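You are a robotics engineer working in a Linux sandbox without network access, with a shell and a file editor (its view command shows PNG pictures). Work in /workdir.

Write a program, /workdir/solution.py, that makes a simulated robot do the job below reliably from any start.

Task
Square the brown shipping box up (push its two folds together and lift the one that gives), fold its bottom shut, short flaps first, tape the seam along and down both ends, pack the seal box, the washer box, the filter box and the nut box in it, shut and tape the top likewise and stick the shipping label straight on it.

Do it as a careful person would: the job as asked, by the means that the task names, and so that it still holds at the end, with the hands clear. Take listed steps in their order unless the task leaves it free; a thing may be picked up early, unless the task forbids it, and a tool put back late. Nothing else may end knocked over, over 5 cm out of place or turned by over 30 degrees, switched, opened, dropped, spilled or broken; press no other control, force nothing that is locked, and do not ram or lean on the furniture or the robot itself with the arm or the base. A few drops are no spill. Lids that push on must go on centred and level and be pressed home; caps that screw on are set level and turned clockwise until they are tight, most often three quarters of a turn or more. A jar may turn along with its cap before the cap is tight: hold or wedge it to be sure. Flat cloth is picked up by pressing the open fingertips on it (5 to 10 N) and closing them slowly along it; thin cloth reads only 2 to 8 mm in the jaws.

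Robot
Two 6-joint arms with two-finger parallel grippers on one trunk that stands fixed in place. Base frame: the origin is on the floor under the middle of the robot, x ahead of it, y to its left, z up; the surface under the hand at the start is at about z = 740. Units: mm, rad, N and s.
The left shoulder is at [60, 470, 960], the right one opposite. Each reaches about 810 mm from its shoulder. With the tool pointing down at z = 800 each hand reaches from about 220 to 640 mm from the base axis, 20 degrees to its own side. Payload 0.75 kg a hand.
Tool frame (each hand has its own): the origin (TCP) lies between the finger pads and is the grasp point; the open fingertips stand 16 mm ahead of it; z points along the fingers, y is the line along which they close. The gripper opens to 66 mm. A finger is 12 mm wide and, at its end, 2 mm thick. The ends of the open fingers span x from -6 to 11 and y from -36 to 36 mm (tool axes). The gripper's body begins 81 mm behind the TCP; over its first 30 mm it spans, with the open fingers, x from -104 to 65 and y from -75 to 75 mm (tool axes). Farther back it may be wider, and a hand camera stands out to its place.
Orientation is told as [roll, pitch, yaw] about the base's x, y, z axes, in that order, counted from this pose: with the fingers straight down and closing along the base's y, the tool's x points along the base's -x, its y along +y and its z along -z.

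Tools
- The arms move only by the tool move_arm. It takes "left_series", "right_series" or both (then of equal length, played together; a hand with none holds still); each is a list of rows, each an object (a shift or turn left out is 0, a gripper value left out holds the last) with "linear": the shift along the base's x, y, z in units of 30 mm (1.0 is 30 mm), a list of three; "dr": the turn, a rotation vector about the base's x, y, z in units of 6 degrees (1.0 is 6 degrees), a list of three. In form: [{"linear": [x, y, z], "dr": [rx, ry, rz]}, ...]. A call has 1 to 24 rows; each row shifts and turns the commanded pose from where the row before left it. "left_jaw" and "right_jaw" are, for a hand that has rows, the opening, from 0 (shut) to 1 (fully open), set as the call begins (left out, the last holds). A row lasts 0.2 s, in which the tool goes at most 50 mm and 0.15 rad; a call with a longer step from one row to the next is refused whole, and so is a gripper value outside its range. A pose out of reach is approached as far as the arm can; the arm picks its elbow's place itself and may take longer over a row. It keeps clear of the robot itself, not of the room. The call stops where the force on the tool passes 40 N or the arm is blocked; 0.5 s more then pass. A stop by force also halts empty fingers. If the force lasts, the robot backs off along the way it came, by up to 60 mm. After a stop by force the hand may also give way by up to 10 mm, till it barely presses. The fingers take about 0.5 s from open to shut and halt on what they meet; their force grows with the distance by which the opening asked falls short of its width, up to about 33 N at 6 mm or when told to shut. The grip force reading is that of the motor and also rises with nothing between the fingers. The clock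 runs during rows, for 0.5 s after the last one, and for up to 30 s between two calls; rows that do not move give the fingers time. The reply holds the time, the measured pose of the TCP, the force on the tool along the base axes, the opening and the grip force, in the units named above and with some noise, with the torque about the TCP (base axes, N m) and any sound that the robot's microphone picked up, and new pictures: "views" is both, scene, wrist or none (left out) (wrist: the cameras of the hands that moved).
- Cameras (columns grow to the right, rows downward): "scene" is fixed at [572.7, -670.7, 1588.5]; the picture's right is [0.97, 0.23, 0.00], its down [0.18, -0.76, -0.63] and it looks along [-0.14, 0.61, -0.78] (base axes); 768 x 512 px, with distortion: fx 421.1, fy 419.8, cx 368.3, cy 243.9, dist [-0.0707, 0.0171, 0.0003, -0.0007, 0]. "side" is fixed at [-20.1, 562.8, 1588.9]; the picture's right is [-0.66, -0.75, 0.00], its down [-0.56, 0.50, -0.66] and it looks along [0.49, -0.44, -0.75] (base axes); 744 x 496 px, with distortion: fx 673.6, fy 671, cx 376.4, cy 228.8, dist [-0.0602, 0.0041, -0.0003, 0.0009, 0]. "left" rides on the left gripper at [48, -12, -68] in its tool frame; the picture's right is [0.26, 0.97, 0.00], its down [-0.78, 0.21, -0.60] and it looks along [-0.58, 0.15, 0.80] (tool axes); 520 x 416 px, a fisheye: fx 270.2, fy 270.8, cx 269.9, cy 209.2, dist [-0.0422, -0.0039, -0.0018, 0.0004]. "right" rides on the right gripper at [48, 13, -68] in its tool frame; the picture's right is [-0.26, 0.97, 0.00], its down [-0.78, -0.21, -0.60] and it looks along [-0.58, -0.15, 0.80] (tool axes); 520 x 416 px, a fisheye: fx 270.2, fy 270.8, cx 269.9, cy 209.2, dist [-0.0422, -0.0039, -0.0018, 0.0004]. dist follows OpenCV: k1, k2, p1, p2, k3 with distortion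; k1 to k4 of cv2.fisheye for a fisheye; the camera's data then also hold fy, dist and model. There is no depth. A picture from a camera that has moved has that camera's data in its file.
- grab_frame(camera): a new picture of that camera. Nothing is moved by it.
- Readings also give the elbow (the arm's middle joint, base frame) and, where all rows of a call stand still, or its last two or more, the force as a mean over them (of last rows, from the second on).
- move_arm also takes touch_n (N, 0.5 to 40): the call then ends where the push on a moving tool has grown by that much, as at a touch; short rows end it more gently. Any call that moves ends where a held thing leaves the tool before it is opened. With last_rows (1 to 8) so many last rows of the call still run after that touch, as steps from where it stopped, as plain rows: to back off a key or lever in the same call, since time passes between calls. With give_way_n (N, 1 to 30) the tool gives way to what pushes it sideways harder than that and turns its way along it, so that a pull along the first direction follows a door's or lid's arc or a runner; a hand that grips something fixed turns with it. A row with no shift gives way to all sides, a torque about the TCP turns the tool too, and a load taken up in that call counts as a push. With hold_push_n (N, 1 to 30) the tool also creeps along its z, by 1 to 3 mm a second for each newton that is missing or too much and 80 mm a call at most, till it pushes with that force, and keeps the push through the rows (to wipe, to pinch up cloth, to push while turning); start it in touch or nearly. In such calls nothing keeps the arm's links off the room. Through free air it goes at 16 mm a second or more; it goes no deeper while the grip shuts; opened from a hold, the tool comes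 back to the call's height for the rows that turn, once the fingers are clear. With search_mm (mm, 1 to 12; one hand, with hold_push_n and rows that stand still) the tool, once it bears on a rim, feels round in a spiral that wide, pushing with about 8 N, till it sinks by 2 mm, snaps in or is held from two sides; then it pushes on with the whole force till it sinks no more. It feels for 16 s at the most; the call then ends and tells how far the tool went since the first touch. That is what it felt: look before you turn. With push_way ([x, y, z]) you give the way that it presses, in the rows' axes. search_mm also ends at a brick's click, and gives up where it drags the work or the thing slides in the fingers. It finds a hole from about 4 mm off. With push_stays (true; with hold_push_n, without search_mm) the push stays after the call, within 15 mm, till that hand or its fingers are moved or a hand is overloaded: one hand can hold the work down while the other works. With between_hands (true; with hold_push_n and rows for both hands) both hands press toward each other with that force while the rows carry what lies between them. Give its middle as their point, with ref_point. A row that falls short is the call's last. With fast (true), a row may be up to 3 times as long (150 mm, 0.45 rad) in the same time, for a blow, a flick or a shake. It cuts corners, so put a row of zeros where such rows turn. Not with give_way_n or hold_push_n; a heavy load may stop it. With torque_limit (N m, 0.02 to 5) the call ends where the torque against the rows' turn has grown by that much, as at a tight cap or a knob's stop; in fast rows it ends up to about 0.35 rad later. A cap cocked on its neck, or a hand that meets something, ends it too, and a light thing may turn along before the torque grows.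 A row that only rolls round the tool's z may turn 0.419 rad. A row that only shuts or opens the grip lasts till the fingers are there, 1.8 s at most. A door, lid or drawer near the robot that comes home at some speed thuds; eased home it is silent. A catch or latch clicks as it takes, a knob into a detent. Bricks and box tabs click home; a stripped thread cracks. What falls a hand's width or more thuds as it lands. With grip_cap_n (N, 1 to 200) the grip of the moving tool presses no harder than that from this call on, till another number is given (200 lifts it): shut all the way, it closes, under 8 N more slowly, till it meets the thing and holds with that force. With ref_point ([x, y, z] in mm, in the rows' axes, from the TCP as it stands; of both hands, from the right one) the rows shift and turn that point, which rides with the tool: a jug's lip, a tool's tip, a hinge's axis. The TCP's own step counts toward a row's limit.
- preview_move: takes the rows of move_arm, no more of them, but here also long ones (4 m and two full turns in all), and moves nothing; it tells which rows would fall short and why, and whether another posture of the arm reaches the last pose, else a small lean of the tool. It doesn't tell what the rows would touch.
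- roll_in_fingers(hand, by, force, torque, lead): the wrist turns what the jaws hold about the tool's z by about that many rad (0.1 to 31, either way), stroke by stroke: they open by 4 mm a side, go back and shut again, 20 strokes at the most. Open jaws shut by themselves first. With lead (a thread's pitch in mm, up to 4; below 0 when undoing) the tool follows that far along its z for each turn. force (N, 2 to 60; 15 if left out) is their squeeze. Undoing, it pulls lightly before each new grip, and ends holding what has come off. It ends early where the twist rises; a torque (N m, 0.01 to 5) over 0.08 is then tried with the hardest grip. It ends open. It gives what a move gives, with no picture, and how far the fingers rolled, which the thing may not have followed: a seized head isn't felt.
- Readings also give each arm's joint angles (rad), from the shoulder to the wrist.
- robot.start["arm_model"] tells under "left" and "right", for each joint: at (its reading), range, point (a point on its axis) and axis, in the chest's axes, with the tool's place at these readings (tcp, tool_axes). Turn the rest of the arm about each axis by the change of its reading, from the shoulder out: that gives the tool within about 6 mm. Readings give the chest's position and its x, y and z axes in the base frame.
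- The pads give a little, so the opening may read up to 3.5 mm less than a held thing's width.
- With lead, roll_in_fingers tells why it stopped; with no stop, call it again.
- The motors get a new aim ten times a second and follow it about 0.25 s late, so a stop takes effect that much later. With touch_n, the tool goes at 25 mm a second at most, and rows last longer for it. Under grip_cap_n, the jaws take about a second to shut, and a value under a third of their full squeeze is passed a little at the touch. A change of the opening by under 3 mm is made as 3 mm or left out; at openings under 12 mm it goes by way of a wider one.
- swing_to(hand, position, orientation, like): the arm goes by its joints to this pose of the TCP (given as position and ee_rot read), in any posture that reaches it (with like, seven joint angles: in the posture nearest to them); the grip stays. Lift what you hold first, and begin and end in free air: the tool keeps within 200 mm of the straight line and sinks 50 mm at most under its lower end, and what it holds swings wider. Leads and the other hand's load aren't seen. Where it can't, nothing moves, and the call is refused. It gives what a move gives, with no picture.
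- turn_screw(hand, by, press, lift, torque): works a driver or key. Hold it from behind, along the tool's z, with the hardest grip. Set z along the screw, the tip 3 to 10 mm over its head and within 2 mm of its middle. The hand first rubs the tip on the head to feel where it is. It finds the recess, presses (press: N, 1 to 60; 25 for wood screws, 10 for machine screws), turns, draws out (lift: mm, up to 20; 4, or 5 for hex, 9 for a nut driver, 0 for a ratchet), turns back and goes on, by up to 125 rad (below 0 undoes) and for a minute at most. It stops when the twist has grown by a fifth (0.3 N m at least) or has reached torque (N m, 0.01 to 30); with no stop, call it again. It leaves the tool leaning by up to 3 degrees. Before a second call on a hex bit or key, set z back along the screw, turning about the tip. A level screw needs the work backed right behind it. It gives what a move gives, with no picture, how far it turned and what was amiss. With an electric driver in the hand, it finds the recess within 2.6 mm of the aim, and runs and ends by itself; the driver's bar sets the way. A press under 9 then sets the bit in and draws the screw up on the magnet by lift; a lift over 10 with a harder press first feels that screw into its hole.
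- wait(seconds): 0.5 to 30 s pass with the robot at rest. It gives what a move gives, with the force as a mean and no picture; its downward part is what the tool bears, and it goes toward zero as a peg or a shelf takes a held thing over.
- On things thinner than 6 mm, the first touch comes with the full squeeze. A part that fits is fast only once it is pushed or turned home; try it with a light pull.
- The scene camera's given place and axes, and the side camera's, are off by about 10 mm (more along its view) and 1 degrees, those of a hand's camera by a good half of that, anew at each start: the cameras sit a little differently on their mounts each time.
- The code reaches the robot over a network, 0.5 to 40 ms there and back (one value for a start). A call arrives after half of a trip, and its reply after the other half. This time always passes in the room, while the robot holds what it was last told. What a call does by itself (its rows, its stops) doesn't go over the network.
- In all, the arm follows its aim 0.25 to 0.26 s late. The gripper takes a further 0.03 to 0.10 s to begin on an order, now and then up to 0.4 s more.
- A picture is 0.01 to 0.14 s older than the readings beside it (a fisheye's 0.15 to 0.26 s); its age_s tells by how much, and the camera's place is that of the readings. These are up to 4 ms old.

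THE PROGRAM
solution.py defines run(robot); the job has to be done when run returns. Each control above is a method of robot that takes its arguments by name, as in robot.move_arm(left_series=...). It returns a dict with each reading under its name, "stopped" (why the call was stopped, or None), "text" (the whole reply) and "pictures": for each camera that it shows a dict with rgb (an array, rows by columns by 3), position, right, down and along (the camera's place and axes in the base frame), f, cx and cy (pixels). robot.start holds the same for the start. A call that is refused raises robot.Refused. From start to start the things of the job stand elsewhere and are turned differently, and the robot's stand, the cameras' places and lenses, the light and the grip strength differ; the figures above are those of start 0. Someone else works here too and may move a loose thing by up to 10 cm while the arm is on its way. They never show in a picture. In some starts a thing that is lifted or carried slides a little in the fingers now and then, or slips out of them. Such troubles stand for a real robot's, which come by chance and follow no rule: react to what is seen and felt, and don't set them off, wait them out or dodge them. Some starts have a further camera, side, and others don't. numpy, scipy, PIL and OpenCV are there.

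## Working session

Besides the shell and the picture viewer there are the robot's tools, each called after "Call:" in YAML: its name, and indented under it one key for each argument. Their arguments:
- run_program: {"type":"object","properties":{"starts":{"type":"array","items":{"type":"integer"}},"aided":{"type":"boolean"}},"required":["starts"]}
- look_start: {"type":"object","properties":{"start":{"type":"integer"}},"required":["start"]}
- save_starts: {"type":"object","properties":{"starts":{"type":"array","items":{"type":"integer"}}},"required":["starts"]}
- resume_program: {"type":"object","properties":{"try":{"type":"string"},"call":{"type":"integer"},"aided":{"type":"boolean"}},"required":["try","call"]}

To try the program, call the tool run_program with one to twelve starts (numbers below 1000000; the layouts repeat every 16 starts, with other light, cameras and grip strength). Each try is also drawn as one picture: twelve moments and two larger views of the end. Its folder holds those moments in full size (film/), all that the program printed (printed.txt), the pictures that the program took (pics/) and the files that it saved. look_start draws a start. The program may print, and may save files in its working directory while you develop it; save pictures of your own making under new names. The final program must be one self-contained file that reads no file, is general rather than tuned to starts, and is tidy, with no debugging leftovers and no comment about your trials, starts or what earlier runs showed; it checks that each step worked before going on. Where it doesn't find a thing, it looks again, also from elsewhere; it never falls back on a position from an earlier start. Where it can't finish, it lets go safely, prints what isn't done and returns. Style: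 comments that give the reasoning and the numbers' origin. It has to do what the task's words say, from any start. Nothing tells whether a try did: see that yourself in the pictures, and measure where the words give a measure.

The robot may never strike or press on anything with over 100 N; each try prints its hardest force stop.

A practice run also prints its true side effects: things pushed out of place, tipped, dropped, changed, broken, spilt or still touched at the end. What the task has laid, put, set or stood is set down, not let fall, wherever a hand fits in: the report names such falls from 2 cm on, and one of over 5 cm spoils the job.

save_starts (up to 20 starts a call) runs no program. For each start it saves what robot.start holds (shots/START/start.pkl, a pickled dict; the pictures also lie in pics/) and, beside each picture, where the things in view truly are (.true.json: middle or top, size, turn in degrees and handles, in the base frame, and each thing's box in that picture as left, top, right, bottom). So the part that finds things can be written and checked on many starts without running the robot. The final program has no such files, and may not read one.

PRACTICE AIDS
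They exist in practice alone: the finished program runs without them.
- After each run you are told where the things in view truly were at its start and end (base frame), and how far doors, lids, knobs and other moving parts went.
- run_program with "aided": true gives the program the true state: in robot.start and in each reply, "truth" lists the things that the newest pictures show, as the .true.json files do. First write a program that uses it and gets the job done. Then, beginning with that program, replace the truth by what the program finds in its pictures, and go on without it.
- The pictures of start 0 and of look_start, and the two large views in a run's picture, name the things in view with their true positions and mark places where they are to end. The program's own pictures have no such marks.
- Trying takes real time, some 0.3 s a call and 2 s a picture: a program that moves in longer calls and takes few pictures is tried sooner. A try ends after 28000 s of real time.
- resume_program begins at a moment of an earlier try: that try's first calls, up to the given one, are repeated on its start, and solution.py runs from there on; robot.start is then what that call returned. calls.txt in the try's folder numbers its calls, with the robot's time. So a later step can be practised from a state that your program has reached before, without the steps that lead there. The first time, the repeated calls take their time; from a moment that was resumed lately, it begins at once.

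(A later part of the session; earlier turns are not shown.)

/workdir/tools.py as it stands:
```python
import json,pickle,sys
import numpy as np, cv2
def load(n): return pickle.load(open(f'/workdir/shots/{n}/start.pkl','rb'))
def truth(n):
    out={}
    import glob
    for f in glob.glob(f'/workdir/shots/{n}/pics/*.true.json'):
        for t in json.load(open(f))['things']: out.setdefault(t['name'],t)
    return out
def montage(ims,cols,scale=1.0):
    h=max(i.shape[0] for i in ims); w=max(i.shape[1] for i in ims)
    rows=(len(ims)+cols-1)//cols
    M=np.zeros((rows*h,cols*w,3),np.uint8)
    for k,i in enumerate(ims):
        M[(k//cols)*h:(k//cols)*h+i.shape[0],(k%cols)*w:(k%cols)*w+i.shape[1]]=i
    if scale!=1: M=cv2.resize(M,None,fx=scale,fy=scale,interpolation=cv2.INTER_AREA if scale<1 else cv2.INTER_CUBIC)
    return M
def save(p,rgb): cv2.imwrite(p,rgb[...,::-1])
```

```bash
cd /workdir; cat >> tools.py <<'EOF'
def rd(p): return cv2.imread(p)[...,::-1].copy()
def label(im,t):
    im=im.copy(); cv2.putText(im,str(t),(4,16),0,0.55,(0,0,0),3); cv2.putText(im,str(t),(4,16),0,0.55,(255,255,0),1); return im
EOF
python3 -c "
from tools import *
d='runs/002_start4/pics/'
save('tmp/a.png',montage([rd(d+f'{k:03d}_right.png') for k in (3,4,6,7)],2,1.9))
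save('tmp/b.png',montage([rd(d+f'{k:03d}_right.png') for k in (8,9,11,12)],2,1.9))
"
```

```text
(no output)
```

View /workdir/tmp/a.png

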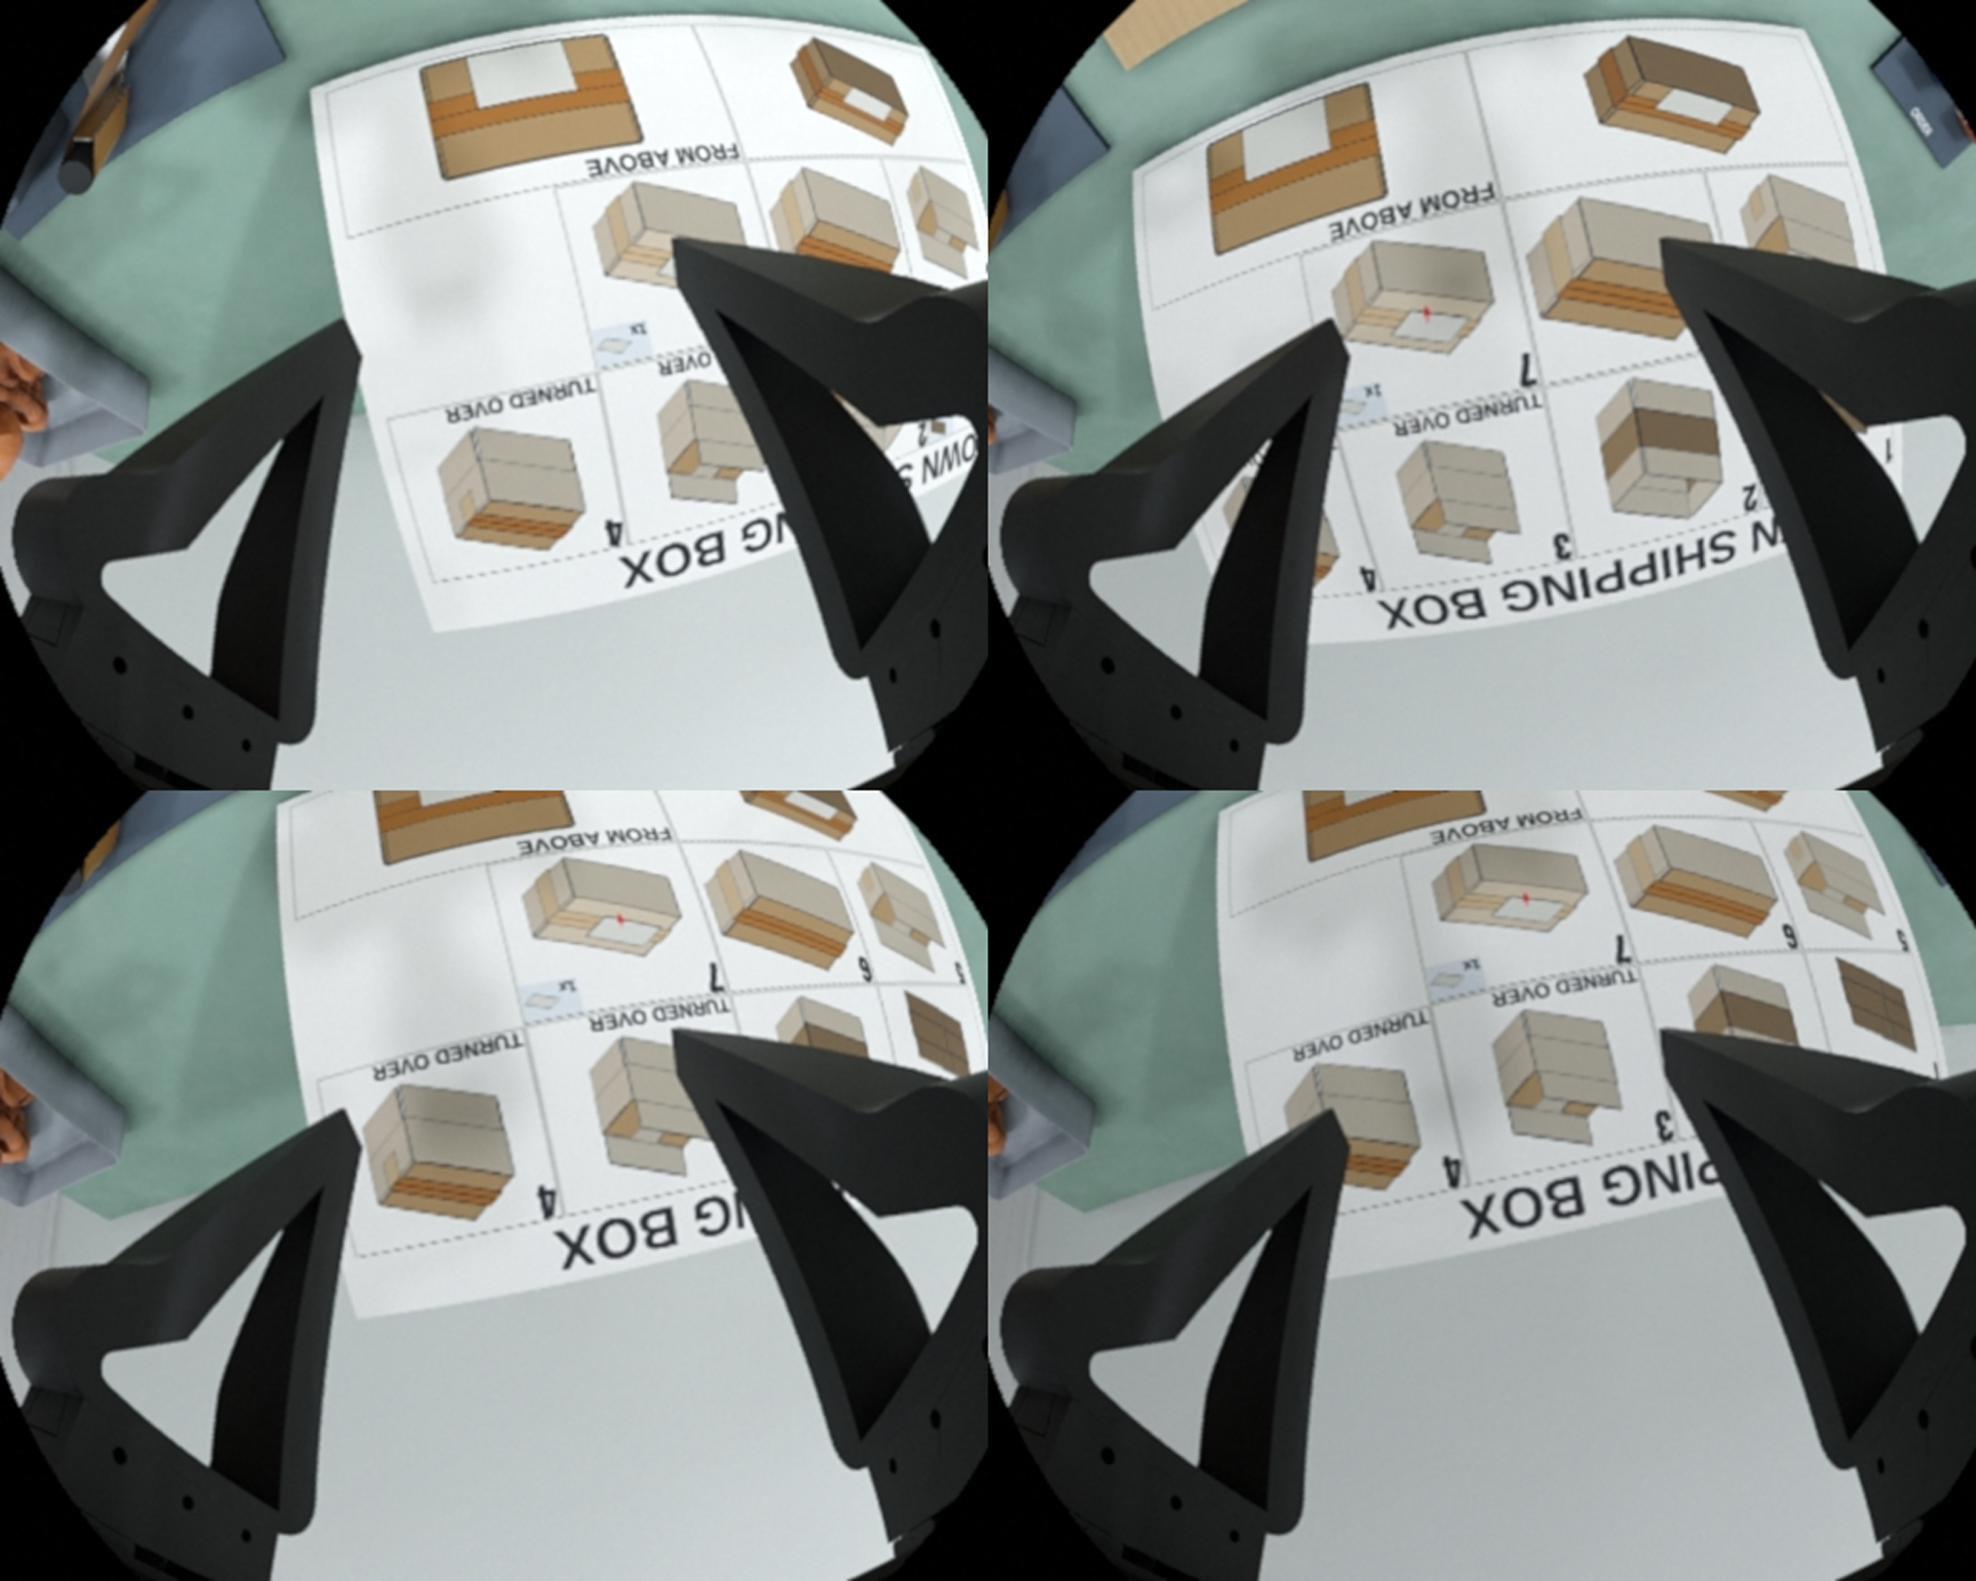

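View /workdir/tmp/b.png

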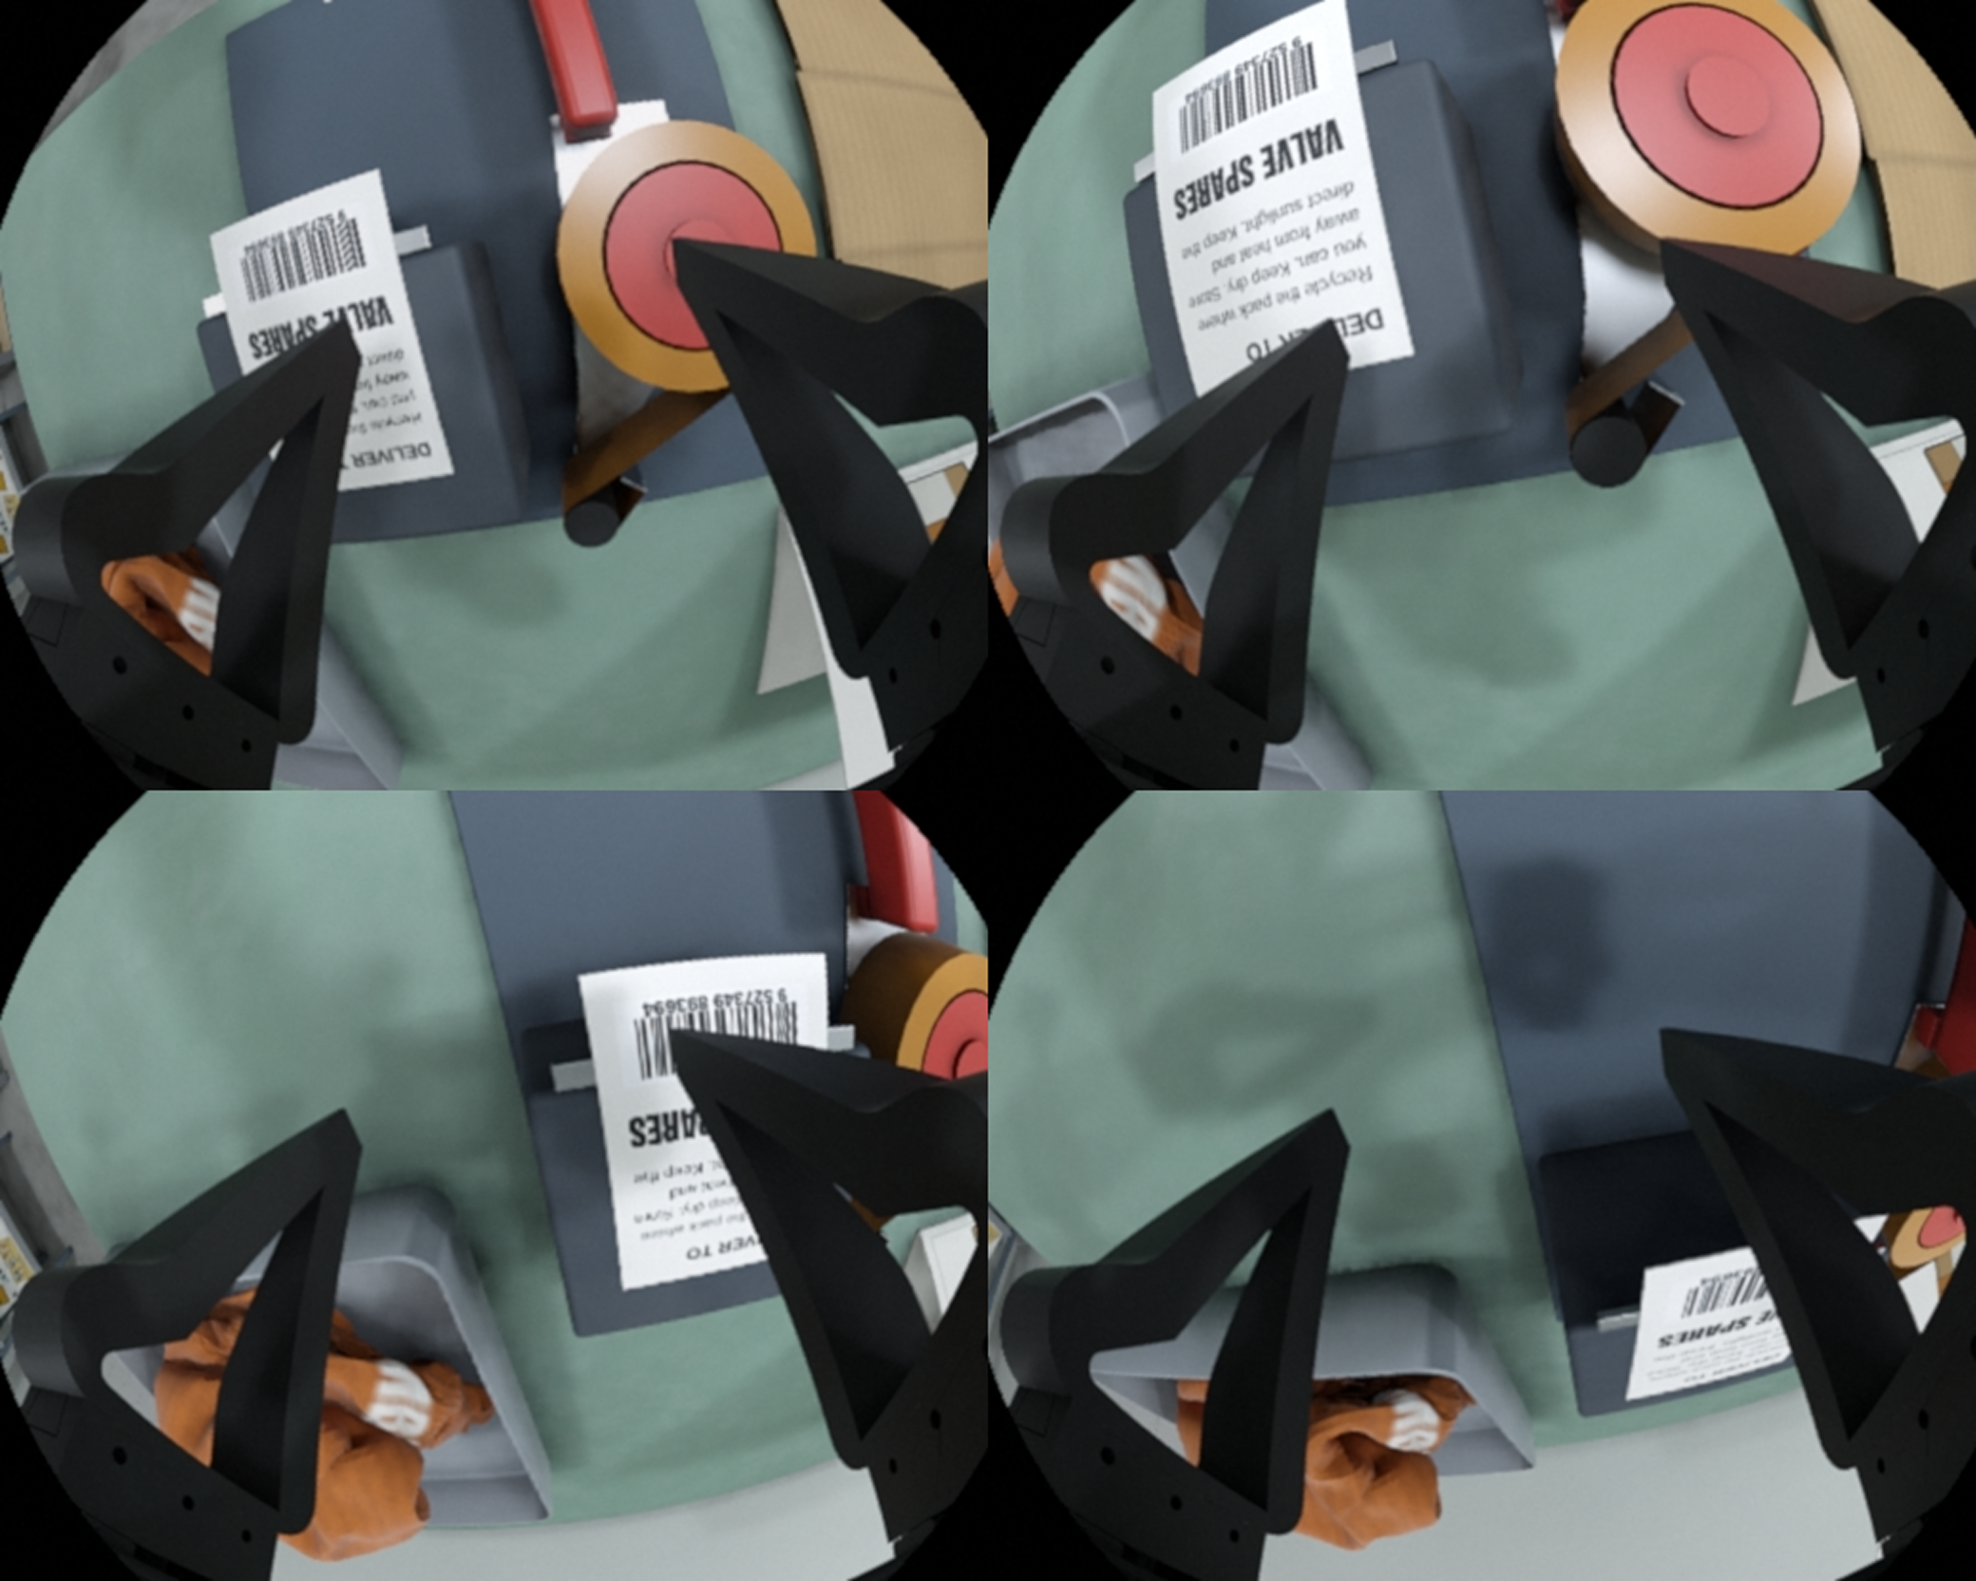

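View /workdir/runs/002_start4/film.png

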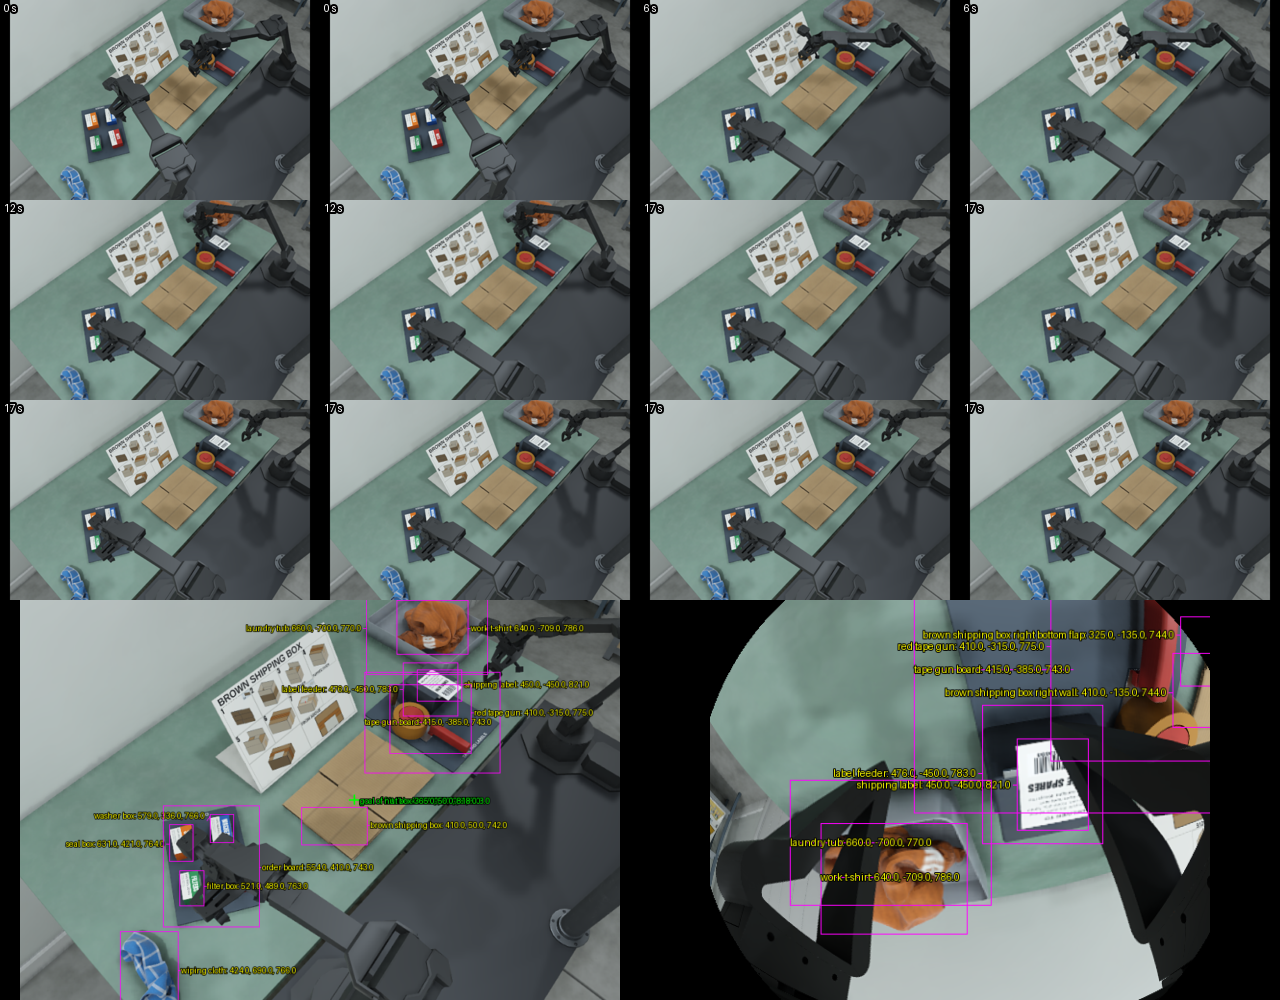

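```bash
cd /workdir; mkdir -p src; cat > src/geo.py <<'EOF'
import numpy as np
import cv2
from scipy.spatial.transform import Rotation

X, Y, Z = np.eye(3)
TOOL_DOWN = np.diag([-1.0, 1.0, -1.0])


def vec(*values):
    return np.array(values, float)


def unit(v):
    v = np.asarray(v, float)
    return v / np.linalg.norm(v)


def turn(axis, degrees):
    return Rotation.from_rotvec(unit(axis) * np.radians(degrees)).as_matrix()


def rotvec(R):
    return Rotation.from_matrix(R).as_rotvec()


def from_rotvec(v):
    return Rotation.from_rotvec(v).as_matrix()


def tool_axes(z, y):
    """Tool orientation whose fingers point along z and close as nearly along y as they can."""
    z = unit(z)
    y = unit(np.asarray(y, float) - z * (np.asarray(y, float) @ z))
    return np.column_stack([np.cross(y, z), y, z])


def heading(azimuth, dip=0.0):
    """Unit vector at an azimuth from x and a dip below the horizontal, in degrees."""
    a, d = np.radians(azimuth), np.radians(dip)
    return vec(np.cos(a) * np.cos(d), np.sin(a) * np.cos(d), -np.sin(d))


class Pose:
    def __init__(self, p=(0, 0, 0), R=None):
        self.p = np.array(p, float)
        self.R = np.eye(3) if R is None else np.array(R, float)

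    def __matmul__(self, other):
        if isinstance(other, Pose):
            return Pose(self.R @ other.p + self.p, self.R @ other.R)
        return np.asarray(other, float) @ self.R.T + self.p

    def inv(self):
        return Pose(-self.R.T @ self.p, self.R.T)

    def shifted(self, d):
        return Pose(self.p + d, self.R)

    def turned(self, R, about):
        return Pose(about + R @ (self.p - about), R @ self.R)

    def towards(self, other, s):
        return Pose(self.p + s * (other.p - self.p), from_rotvec(s * rotvec(other.R @ self.R.T)) @ self.R)


class Camera:
    def __init__(self, pic):
        self.rgb = pic.get('rgb')
        R = np.column_stack([pic['right'], pic['down'], pic['along']]).astype(float)
        self.pose = Pose(pic['position'], Rotation.from_matrix(R).as_matrix())
        self.f = vec(pic['f'], pic.get('fy', pic['f']))
        self.c = vec(pic['cx'], pic['cy'])
        self.k = np.array(pic.get('dist', [0] * 5), float)
        self.fisheye = pic.get('model') == 'fisheye'

    def project(self, points, pose=None):
        pose = pose or self.pose
        q = (np.asarray(points, float) - pose.p) @ pose.R
        k = self.k
        if self.fisheye:
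            r = np.hypot(q[..., 0], q[..., 1]) + 1e-9
            t = np.minimum(np.arctan2(r, q[..., 2]), 1.6)
            t2 = t * t
            d = q[..., :2] * (t * (1 + t2 * (k[0] + t2 * (k[1] + t2 * (k[2] + t2 * k[3])))) / r)[..., None]
        else:
            n = np.clip(q[..., :2] / np.maximum(q[..., 2:], 1e-3), -1.6, 1.6)
            x, y = n[..., 0], n[..., 1]
            r2 = x * x + y * y
            g = 1 + r2 * (k[0] + r2 * (k[1] + r2 * k[4]))
            d = np.stack([x * g + 2 * k[2] * x * y + k[3] * (r2 + 2 * x * x),
                          y * g + k[2] * (r2 + 2 * y * y) + 2 * k[3] * x * y], -1)
        return d * self.f + self.c

    def rays(self, pixels, pose=None):
        px = np.asarray(pixels, float).reshape(-1, 1, 2)
        K = np.array([[self.f[0], 0, self.c[0]], [0, self.f[1], self.c[1]], [0, 0, 1]])
        n = (cv2.fisheye.undistortPoints(px, K, self.k[:4]) if self.fisheye
             else cv2.undistortPoints(px, K, self.k)).reshape(-1, 2)
        d = np.column_stack([n, np.ones(len(n))]) @ (pose or self.pose).R.T
        return d / np.linalg.norm(d, axis=1, keepdims=True)

    def on_level(self, pixels, z):
        d = self.rays(pixels)
        return self.pose.p + d * ((z - self.pose.p[2]) / d[:, 2])[:, None]

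    def resample(self, points):
        uv = self.project(points).astype(np.float32)
        return cv2.remap(self.rgb, uv[..., 0], uv[..., 1], cv2.INTER_LINEAR)


UPPER_ARM, ELBOW_KINK, FOREARM, HAND = 305.94, np.arctan2(60, 300), 300.0, 199.7
SHOULDER = {'left': vec(60, 470, 960), 'right': vec(60, -470, 960)}
SIDE = {'left': 1.0, 'right': -1.0}


def joints_for(hand, pose, near=None):
    """The six joint angles of a pose (elbow up, the wrist solution nearest to `near`), and the reach in hand."""
    w = pose.p - HAND * pose.R[:, 2] - SHOULDER[hand]
    az = np.arctan2(w[1], w[0])
    r, d = np.hypot(w[0], w[1]), np.linalg.norm(w)
    spare = UPPER_ARM + FOREARM - d
    bend = np.arccos(np.clip((d * d - UPPER_ARM ** 2 - FOREARM ** 2) / (2 * UPPER_ARM * FOREARM), -1, 1))
    upper = np.arctan2(r, w[2]) - np.arctan2(FOREARM * np.sin(bend), UPPER_ARM + FOREARM * np.cos(bend))
    q2, q4 = upper - ELBOW_KINK, bend + ELBOW_KINK
    M = (turn(Z, np.degrees(az)) @ turn(Y, np.degrees(q2 + q4))).T @ pose.R
    q6 = np.arccos(np.clip(M[2, 2], -1, 1))
    q5, q7 = np.arctan2(M[1, 2], M[0, 2]), np.arctan2(M[2, 1], -M[2, 0])
    s = -SIDE[hand]
    options = [vec(s * az, q2, q4, s * wrap(q5 + f * np.pi), (1 - 2 * f) * q6, s * wrap(q7 + f * np.pi)) for f in (0, 1)]
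    ref = np.zeros(6) if near is None else near
    return min(options, key=lambda q: abs(q[3] - ref[3]) + (near is not None) * abs(q[4] - ref[4])), spare


def wrap(a):
    return (a + np.pi) % (2 * np.pi) - np.pi
EOF
python3 -c "
import sys; sys.path.insert(0,'src')
from geo import *
def P(p,e): return Pose(p,Rotation.from_euler('xyz',e).as_matrix()@TOOL_DOWN)
print(joints_for('right',P([480.4, -127.7, 948.8],[0.085, -0.447, 0.007])),[0.771, 0.422, 0.0, 1.421, -0.298, 0.93, 0.878])
print(joints_for('left',P([458.9, 344.4, 1009.4],[0.009, 0.021, -0.002])),[0.305, 0.222, 0.0, 1.45, -0.002, 1.492, 0.302])
from tools import *
for n in range(16):
  s=load(n); print(s['left_joint angles'],joints_for('left',P(s['left_position'],s['left_ee_rot']))[0].round(3), s['pictures']['left']['f'],s['pictures']['left']['cx'],s['pictures']['left']['rgb'].shape)
"

```

```text
(array([ 0.77058645,  0.4210299 ,  1.42332784, -0.29978109,  0.92877384,
        0.87984006]), np.float64(110.30249884785343)) [0.771, 0.422, 0.0, 1.421, -0.298, 0.93, 0.878]
(array([ 0.30613647,  0.22099295,  1.45165679, -0.00230591,  1.49167427,
        0.30425035]), np.float64(115.28911577217093)) [0.305, 0.222, 0.0, 1.45, -0.002, 1.492, 0.302]
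[0.305, 0.222, 0.0, 1.45, -0.002, 1.492, 0.302] [ 0.306  0.221  1.452 -0.002  1.492  0.304] 270.2 269.9 (416, 520, 3)
[0.346, 0.108, 0.0, 1.616, -0.002, 1.438, 0.344] [ 0.346  0.107  1.618 -0.002  1.438  0.344] 270.2 269.9 (416, 520, 3)
[-0.768, 0.063, 0.0, 1.785, -0.002, 1.321, -0.766] [-7.670e-01  6.000e-02  1.789e+00 -1.000e-03  1.318e+00 -7.650e-01] 270.2 269.9 (416, 520, 3)
[0.326, 0.075, 0.0, 1.581, 0.0, 1.508, 0.325] [0.327 0.074 1.582 0.    1.508 0.325] 270.2 269.9 (416, 520, 3)
[0.328, -0.047, 0.0, 1.637, 0.002, 1.574, 0.326] [ 0.328 -0.049  1.639  0.002  1.573  0.326] 270.2 269.9 (416, 520, 3)
[0.565, 0.056, 0.0, 1.422, -0.002, 1.684, 0.564] [ 0.565  0.053  1.424 -0.002  1.684  0.565] 270.2 269.9 (416, 520, 3)
[-1.248, 0.021, 0.0, 1.698, -0.002, 1.442, -1.244] [-1.247e+00  1.800e-02  1.702e+00 -1.000e-03  1.440e+00 -1.243e+00] 270.2 269.9 (416, 520, 3)
[0.194, -0.208, 0.0, 1.984, -0.002, 1.384, 0.192] [ 0.194 -0.21   1.987 -0.002  1.382  0.195] 270.2 269.9 (416, 520, 3)
[0.572, 0.037, 0.0, 1.484, 0.002, 1.642, 0.569] [5.720e-01 3.600e-02 1.484e+00 1.000e-03 1.642e+00 5.700e-01] 270.2 269.9 (416, 520, 3)
[0.712, 0.154, 0.0, 1.405, 0.0, 1.607, 0.709] [0.712 0.152 1.407 0.    1.604 0.708] 270.2 269.9 (416, 520, 3)
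[0.559, 0.079, 0.0, 1.52, 0.0, 1.566, 0.557] [ 5.590e-01  7.600e-02  1.522e+00 -1.000e-03  1.565e+00  5.570e-01] 270.2 269.9 (416, 520, 3)
[0.201, -0.143, 0.0, 1.869, 0.0, 1.435, 0.199] [ 0.201 -0.146  1.873  0.     1.432  0.199] 270.2 269.9 (416, 520, 3)
[0.565, 0.026, 0.0, 1.51, 0.0, 1.627, 0.562] [ 0.566  0.025  1.512 -0.002  1.624  0.562] 270.2 269.9 (416, 520, 3)
[0.436, -0.03, 0.0, 1.703, 0.0, 1.489, 0.433] [ 4.360e-01 -3.100e-02  1.706e+00 -1.000e-03  1.487e+00  4.340e-01] 270.2 269.9 (416, 520, 3)
[0.487, -0.29, 0.0, 1.962, 0.0, 1.489, 0.485] [ 0.489 -0.292  1.964 -0.     1.488  0.489] 270.2 269.9 (416, 520, 3)
[-0.803, 0.091, 0.0, 1.852, -0.002, 1.227, -0.801] [-8.040e-01  8.800e-02  1.855e+00 -1.000e-03  1.225e+00 -8.010e-01] 270.2 269.9 (416, 520, 3)
```

```bash
cd /workdir; cat > src/motion.py <<'EOF'
from geo import *

HANDS = ('left', 'right')


class Rig:
    def __init__(self, robot):
        self.robot = robot
        self.reply = robot.start
        self.cmd = {h: self.pose(h) for h in HANDS}

    def pose(self, hand):
        R = Rotation.from_euler('xyz', self.reply[hand + '_ee_rot']).as_matrix() @ TOOL_DOWN
        return Pose(self.reply[hand + '_position'], R)

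    def force(self, hand):
        return vec(*self.reply[hand + '_force'])

    def width(self, hand):
        return self.reply[hand + '_gripper_width']

    def joints(self, hand):
        return np.delete(self.reply[hand + '_joint angles'], 2)

    def play(self, paths, jaws=None, **options):
        """Runs lists of poses, one a row; returns why the robot stopped early, or None."""
        count = max(len(p) for p in paths.values())
        paths = {h: list(p) + [p[-1]] * (count - len(p)) for h, p in paths.items()}
        for first in range(0, count, 24):
            args = dict(options)
            if first + 24 < count:
                args.pop('views', None)
            for hand, path in paths.items():
                rows, at = [], self.cmd[hand]
                for pose in path[first:first + 24]:
                    rows.append({'linear': [float(v) for v in (pose.p - at.p) / 30],
                                 'dr': [float(v) for v in np.degrees(rotvec(pose.R @ at.R.T)) / 6]})
                    at = pose
                args[hand + '_series'] = rows
                self.cmd[hand] = at
                if jaws and hand in jaws:
                    args[hand + '_jaw'] = float(np.clip(jaws[hand] / 66, 0, 1))
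            self.reply = self.robot.move_arm(**args)
            if self.reply['stopped']:
                for hand in paths:
                    self.cmd[hand] = self.pose(hand)
                return self.reply['stopped']
        return None

    def move(self, left=None, right=None, step=30.0, jaws=None, rest=0, **options):
        """Straight moves through the given poses (one or a list a hand), both hands in step."""
        ways = {h: ([w] if isinstance(w, Pose) else list(w)) for h, w in zip(HANDS, (left, right)) if w is not None}
        for h in (jaws or {}):
            ways.setdefault(h, [self.cmd[h]])
        paths = {h: [] for h in ways}
        at = {h: self.cmd[h] for h in ways}
        for k in range(max(len(w) for w in ways.values())):
            to = {h: w[min(k, len(w) - 1)] for h, w in ways.items()}
            n = max(max(np.linalg.norm(to[h].p - at[h].p) / step,
                        np.linalg.norm(rotvec(to[h].R @ at[h].R.T)) / min(0.14, step / 200)) for h in ways)
            n = max(1, int(np.ceil(n - 1e-6)))
            for h in ways:
                paths[h] += [at[h].towards(to[h], (i + 1) / n) for i in range(n)]
            at = to
        for h in ways:
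            paths[h] += [at[h]] * rest
        return self.play(paths, jaws, **options)

    def look(self, name):
        return Camera(self.robot.grab_frame(camera=name)['pictures'][name])
EOF
cat > dev.py <<'EOF'
import sys, pickle, os
sys.path.insert(0,'/workdir/src')
from motion import *
np.set_printoptions(precision=1,suppress=True,linewidth=200)
def st(rig,tag='',hands=HANDS):
    for h in hands:
        m=rig.pose(h);c=rig.cmd[h]
        print(tag,h[0],'t',rig.reply['t'],'p',m.p,'err',m.p-c.p,np.degrees(rotvec(m.R@c.R.T)),'F',rig.force(h),'w',rig.width(h),'q',' '.join('%.2f'%v for v in rig.joints(h)),rig.reply['stopped'] or '')
def extra(rig):
    skip=('t:','left_','right_','chest','right joints','left joints')
    for l in rig.reply['text'].split('\n'):
        if not l.startswith(skip): print('   >>',l[:400])
def things(r): return {t['name'].replace('brown shipping box ',''):t for t in r['truth']}
EOF
cat > solution.py <<'EOF'
import sys,os
sys.path.insert(0,'/workdir')
def run(robot):
    print(os.getcwd(), os.listdir('.'), os.path.exists('/workdir/dev.py'), os.cpu_count())
    import dev
    print('ok')
EOF
```

```text
(no output)
```

Call:
run_program:
  starts: [4]

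```text
start 4: the program ran to its end; ended at 0 s after 0 calls; force stops 0; side effects: none; picture: runs/003_start4/film.png
truly, at the start (base frame, mm): brown shipping box middle [410.0, 50.0, 742.0], turned -90.0 degrees; seal box middle [631.0, 421.0, 764.0], turned 150.0 degrees; brown shipping box inside top [365.0, 50.0, 818.0], turned -90.0 degrees; washer box middle [579.0, 336.0, 766.0], turned 145.0 degrees; filter box middle [521.0, 489.0, 763.0], turned 147.0 degrees; nut box middle [468.0, 405.0, 765.0], turned 151.0 degrees; shipping label middle [450.0, -450.0, 821.0], turned -90.0 degrees; brown shipping box back bottom flap middle [321.0, -100.0, 751.0], turned to 0.0 degrees (shut 90.0, open 0.0); brown shipping box back wall middle [410.0, -100.0, 751.0], turned to 178.0 degrees (shut 90.0, open 0.0); brown shipping box front bottom flap middle [321.0, 50.0, 742.0], turned to 0.0 degrees (shut 90.0, open 0.0); brown shipping box left bottom flap middle [325.0, 85.0, 748.0], turned to 0.0 degrees (shut 90.0, open 0.0); brown shipping box back top flap middle [499.0, -100.0, 751.0], turned to 0.0 degrees (shut 90.0, open 0.0); brown shipping box left wall middle [410.0, 85.0, 748.0], turned to 2.0 degrees (shut 90.0, open 0.0); brown shipping box front top flap middle [499.0, 50.0, 742.0], turned to 0.0 degrees (shut 90.0, open 0.0); brown shipping box left top flap middle [495.0, 85.0, 748.0], turned to 0.0 degrees (shut 90.0, open 0.0); red tape gun middle [410.0, -315.0, 775.0], turned 0.0 degrees
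truly, at the end (base frame, mm): brown shipping box middle [410.0, 50.0, 742.0], turned -90.0 degrees; seal box middle [631.0, 421.0, 764.0], turned 150.0 degrees; brown shipping box inside top [365.0, 50.0, 818.0], turned -90.0 degrees; washer box middle [579.0, 336.0, 766.0], turned 145.0 degrees; filter box middle [521.0, 489.0, 763.0], turned 147.0 degrees; nut box middle [468.0, 405.0, 765.0], turned 151.0 degrees; shipping label middle [450.0, -450.0, 821.0], turned -90.0 degrees; brown shipping box back bottom flap middle [321.0, -100.0, 751.0], turned to 0.0 degrees (shut 90.0, open 0.0); brown shipping box back wall middle [410.0, -100.0, 751.0], turned to 178.0 degrees (shut 90.0, open 0.0); brown shipping box front bottom flap middle [321.0, 50.0, 742.0], turned to 0.0 degrees (shut 90.0, open 0.0); brown shipping box left bottom flap middle [325.0, 85.0, 748.0], turned to 0.0 degrees (shut 90.0, open 0.0); brown shipping box back top flap middle [499.0, -100.0, 751.0], turned to 0.0 degrees (shut 90.0, open 0.0); brown shipping box left wall middle [410.0, 85.0, 748.0], turned to 2.0 degrees (shut 90.0, open 0.0); brown shipping box front top flap middle [499.0, 50.0, 742.0], turned to 0.0 degrees (shut 90.0, open 0.0); brown shipping box left top flap middle [495.0, 85.0, 748.0], turned to 0.0 degrees (shut 90.0, open 0.0); red tape gun middle [410.0, -315.0, 775.0], turned 0.0 degrees
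truly, parts that move: brown shipping box back bottom flap turns from 90 (shut) to 0 (open) degrees: 0 at the start, 0 to 0 on the way, 0 at the end; brown shipping box back wall turns from 90 (shut) to 0 (open) degrees: 178 at the start, 178 to 178 on the way, 178 at the end; brown shipping box front bottom flap turns from 90 (shut) to 0 (open) degrees: 0 at the start, 0 to 0 on the way, 0 at the end; brown shipping box left bottom flap turns from 90 (shut) to 0 (open) degrees: 0 at the start, 0 to 0 on the way, 0 at the end; brown shipping box back top flap turns from 90 (shut) to 0 (open) degrees: 0 at the start, 0 to 0 on the way, 0 at the end; brown shipping box left wall turns from 90 (shut) to 0 (open) degrees: 2 at the start, 2 to 2 on the way, 2 at the end; brown shipping box front top flap turns from 90 (shut) to 0 (open) degrees: 0 at the start, 0 to 0 on the way, 0 at the end; brown shipping box left top flap turns from 90 (shut) to 0 (open) degrees: 0 at the start, 0 to 0 on the way, 0 at the end
/workdir/runs/003_start4 ['.link', 'solution.py', 'printed.txt', 'pics'] True 2
ok
```

```bash
cd /workdir; cat > solution.py <<'EOF'
import sys
sys.path.insert(0,'/workdir')
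from dev import *
def run(robot):
    rig=Rig(robot)
    pics={}
    def snap(n,c):
        r=robot.grab_frame(camera=c); pics[n]=r['pictures'][c]
    rig.move(left=Pose([300,500,1050],TOOL_DOWN),right=Pose([400,-330,960],TOOL_DOWN)); st(rig,'a')
    for i in range(3):
        rig.reply=robot.wait(seconds=0.5); st(rig,'w',['right'])
    Rv=tool_axes([-0.35,0,-1],Y)
    for i,(p,R) in enumerate([([400,-330,960],Rv),([500,-350,880],Rv),([540,-360,860],tool_axes([-0.2,0,-1],Y)),([330,-335,860],Rv),([400,-335,860],Rv)]):
        rig.move(right=Pose(p,R),rest=2); st(rig,f'g{i}',['right']); snap(f'g{i}','right')
    rig.move(right=Pose([400,-335,900],Rv))
    rig.move(right=Pose([480,-120,900],tool_axes([0.5,0.3,-1],[0,1,0])),rest=2); st(rig,'b',['right']); snap('b0','right')
    rig.move(right=Pose([480,20,900],tool_axes([0.7,0.5,-1],[0,1,0])),rest=2); st(rig,'b',['right']); snap('b1','right')
    rig.move(right=Pose([400,-300,950],TOOL_DOWN),left=Pose([420,230,900],TOOL_DOWN),jaws={'left':0},rest=2); st(rig,'c')
    snap('closed','left')
    # small step response
    for k in range(6):
        rig.move(left=rig.cmd['left'].shifted([0,0,-2]));st(rig,'dz',['left'])
    for k in range(6):
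        rig.move(left=rig.cmd['left'].shifted([0,0,2]));st(rig,'dz',['left'])
    rig.move(left=Pose([420,230,790],TOOL_DOWN));st(rig,'pre',['left'])
    print(rig.move(left=Pose([420,230,730],TOOL_DOWN),step=5,touch_n=5));st(rig,'touch',['left']);extra(rig)
    print(robot.preview_move(left_series=[{'linear':[0,0,1]}])['text'])
    rig.move(left=rig.cmd['left'],rest=2);st(rig,'still',['left']);extra(rig)
    rig.move(left=rig.cmd['left'].shifted([0,0,30]),rest=2);st(rig,'up',['left'])
    rig.move(left=rig.cmd['left'].shifted([0,0,-30]),rest=2);st(rig,'dn',['left'])
    for k in range(6):
        rig.move(left=rig.cmd['left'].shifted([0,0,-5]),rest=2);st(rig,'press',['left'])
    rig.move(left=rig.cmd['left'].shifted([0,0,100]),rest=2);st(rig,'up',['left'])
    pickle.dump(pics,open('pics.pkl','wb'))
EOF
```

```text
(no output)
```

Call:
run_program:
  starts: [4]

```text
start 4: the program ran to its end; ended at 48 s after 46 calls; force stops 1, the hardest at 40 N; side effects: none; picture: runs/004_start4/film.png
truly, at the start (base frame, mm): brown shipping box middle [410.0, 50.0, 742.0], turned -90.0 degrees; seal box middle [631.0, 421.0, 764.0], turned 150.0 degrees; brown shipping box inside top [365.0, 50.0, 818.0], turned -90.0 degrees; washer box middle [579.0, 336.0, 766.0], turned 145.0 degrees; filter box middle [521.0, 489.0, 763.0], turned 147.0 degrees; nut box middle [468.0, 405.0, 765.0], turned 151.0 degrees; shipping label middle [450.0, -450.0, 821.0], turned -90.0 degrees; brown shipping box back bottom flap middle [321.0, -100.0, 751.0], turned to 0.0 degrees (shut 90.0, open 0.0); brown shipping box back wall middle [410.0, -100.0, 751.0], turned to 178.0 degrees (shut 90.0, open 0.0); brown shipping box front bottom flap middle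 [321.0, 50.0, 742.0], turned to 0.0 degrees (shut 90.0, open 0.0); brown shipping box left bottom flap middle [325.0, 85.0, 748.0], turned to 0.0 degrees (shut 90.0, open 0.0); brown shipping box back top flap middle [499.0, -100.0, 751.0], turned to 0.0 degrees (shut 90.0, open 0.0); brown shipping box left wall middle [410.0, 85.0, 748.0], turned to 2.0 degrees (shut 90.0, open 0.0); brown shipping box front top flap middle [499.0, 50.0, 742.0], turned to 0.0 degrees (shut 90.0, open 0.0); brown shipping box left top flap middle [495.0, 85.0, 748.0], turned to 0.0 degrees (shut 90.0, open 0.0); red tape gun middle [410.0, -315.0, 775.0], turned 0.0 degrees
truly, at the end (base frame, mm): brown shipping box middle [410.0, 50.0, 742.0], turned -90.0 degrees; seal box middle [631.0, 421.0, 764.0], turned 150.0 degrees; brown shipping box inside top [365.0, 50.0, 818.0], turned -90.0 degrees; washer box middle [579.0, 336.0, 766.0], turned 145.0 degrees; filter box middle [521.0, 489.0, 763.0], turned 147.0 degrees; nut box middle [468.0, 405.0, 765.0], turned 151.0 degrees; shipping label middle [450.0, -450.0, 821.0], turned -90.0 degrees; brown shipping box left wall middle [410.0, 85.0, 748.0], turned to 2.0 degrees (shut 90.0, open 0.0); red tape gun middle [410.0, -315.0, 775.0], turned 0.0 degrees; brown shipping box left top flap middle [495.0, 85.0, 748.0], turned to 0.0 degrees (shut 90.0, open 0.0); brown shipping box left bottom flap middle [325.0, 85.0, 748.0], turned to 0.0 degrees (shut 90.0, open 0.0); brown shipping box front top flap middle [499.0, 50.0, 742.0], turned to 0.0 degrees (shut 90.0, open 0.0); tape gun board middle [415.0, -385.0, 743.0], turned -90.0 degrees; brown shipping box front bottom flap middle [321.0, 50.0, 742.0], turned to 0.0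 degrees (shut 90.0, open 0.0); label feeder middle [476.0, -450.0, 783.0], turned -90.0 degrees; order board middle [554.0, 410.0, 743.0], turned 58.0 degrees
truly, parts that move: brown shipping box back bottom flap turns from 90 (shut) to 0 (open) degrees: 0 at the start, 0 to 0 on the way, 0 at the end; brown shipping box back wall turns from 90 (shut) to 0 (open) degrees: 178 at the start, 178 to 178 on the way, 178 at the end; brown shipping box front bottom flap turns from 90 (shut) to 0 (open) degrees: 0 at the start, 0 to 0 on the way, 0 at the end; brown shipping box left bottom flap turns from 90 (shut) to 0 (open) degrees: 0 at the start, 0 to 0 on the way, 0 at the end; brown shipping box back top flap turns from 90 (shut) to 0 (open) degrees: 0 at the start, 0 to 0 on the way, 0 at the end; brown shipping box left wall turns from 90 (shut) to 0 (open) degrees: 2 at the start, 2 to 2 on the way, 2 at the end; brown shipping box front top flap turns from 90 (shut) to 0 (open) degrees: 0 at the start, 0 to 0 on the way, 0 at the end; brown shipping box left top flap turns from 90 (shut) to 0 (open) degrees: 0 at the start, 0 to 0 on the way, 0 at the end
.59 
dz l t 31.5 p [415.6 233.8 892.5] err [-4.4  3.8 -5.5] [0.7 0.6 0.1] F [-4.   3.1 -2.6] w 0.0 q 0.59 0.35 1.66 -0.00 1.14 0.59 
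dz l t 32.2 p [415.6 234.1 893. ] err [-4.4  4.1 -7. ] [0.7 0.7 0.1] F [-3.3  2.3 -3. ] w 0.0 q 0.59 0.35 1.66 -0.00 1.15 0.59 
pre l t 33.5 p [421.3 230.2 792.5] err [1.3 0.2 2.5] [-0.1 -0.6  0.1] F [ 0.9 -2.2  2.9] w 0.0 q 0.59 0.53 1.75 -0.01 0.85 0.59 
stopped in row 10 (left hand): the force on the tool changed by as much as was asked; the commanded pose now lies on the row's line, as far along as the tool got
touch l t 36.0 p [419.7 231.4 756.1] err [0. 0. 0.] [0. 0. 0.] F [-1.6  1.3  0.6] w 0.0 q 0.59 0.61 1.76 -0.01 0.76 0.59 stopped in row 10 (left hand): the force on the tool changed by as much as was asked; the commanded pose now lies on the row's line, as far along as the tool got
   >> stopped in row 10 (left hand): the force on the tool changed by as much as was asked; the commanded pose now lies on the row's line, as far along as the tool got
every row is in reach
still l t 37.1 p [419.4 231.8 756.1] err [-0.3  0.4  0. ] [ 0.1  0.  -0.1] F [-2.   1.3  0.9] w 0.0 q 0.59 0.61 1.76 -0.01 0.76 0.59 
up l t 38.3 p [416.8 233.4 779.4] err [-2.9  2.  -6.7] [0.5 0.7 0. ] F [ 2.4 -2.8 -4.1] w 0.0 q 0.59 0.56 1.76 -0.01 0.83 0.59 
dn l t 39.4 p [422.1 229.8 760.4] err [ 2.4 -1.6  4.3] [-0.5 -0.8 -0. ] F [ 1.9 -1.   2.8] w 0.0 q 0.59 0.60 1.76 -0.01 0.75 0.59 
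press l t 40.5 p [421.6 230.  756.2] err [ 1.9 -1.4  5.1] [-0.5 -0.7 -0. ] F [ 0.1 -1.8  3.9] w 0.0 q 0.59 0.61 1.76 -0.01 0.74 0.59 
press l t 41.7 p [421.8 230.  756.1] err [ 2.1 -1.4 10. ] [-0.5 -0.7 -0. ] F [-4.6  3.6 14.6] w 0.0 q 0.59 0.61 1.76 -0.01 0.74 0.59 
press l t 42.8 p [421.9 230.  756. ] err [ 2.2 -1.4 14.9] [-0.5 -0.8 -0. ] F [-8.4  6.9 22.8] w 0.0 q 0.59 0.61 1.76 -0.01 0.74 0.59 
press l t 43.9 p [422.  230.  755.9] err [ 2.3 -1.4 19.8] [-0.5 -0.8 -0. ] F [-12.3   9.2  30.3] w 0.0 q 0.59 0.61 1.76 -0.01 0.74 0.59 
press l t 44.9 p [422.2 228.7 756.5] err [0. 0. 0.] [0. 0. 0.] F [-1.2  0.4  0.8] w 0.0 q 0.59 0.61 1.76 -0.01 0.74 0.59 stopped in row 3 (left hand): the force on the tool passed its limit at 40 N (the readings are from after the stop); the commanded pose is now the measured one
press l t 46.0 p [422.3 228.8 756.3] err [0.1 0.1 4.8] [-0.  -0.   0.1] F [-5.3  2.4  7.5] w 0.2 q 0.59 0.61 1.76 -0.01 0.74 0.60 
up l t 47.8 p [421.4 231.1 840.3] err [ -0.8   2.4 -11.2] [1.  1.2 0.3] F [-0.8 -0.3 -3.7] w 0.0 q 0.59 0.44 1.71 -0.01 0.99 0.60
```

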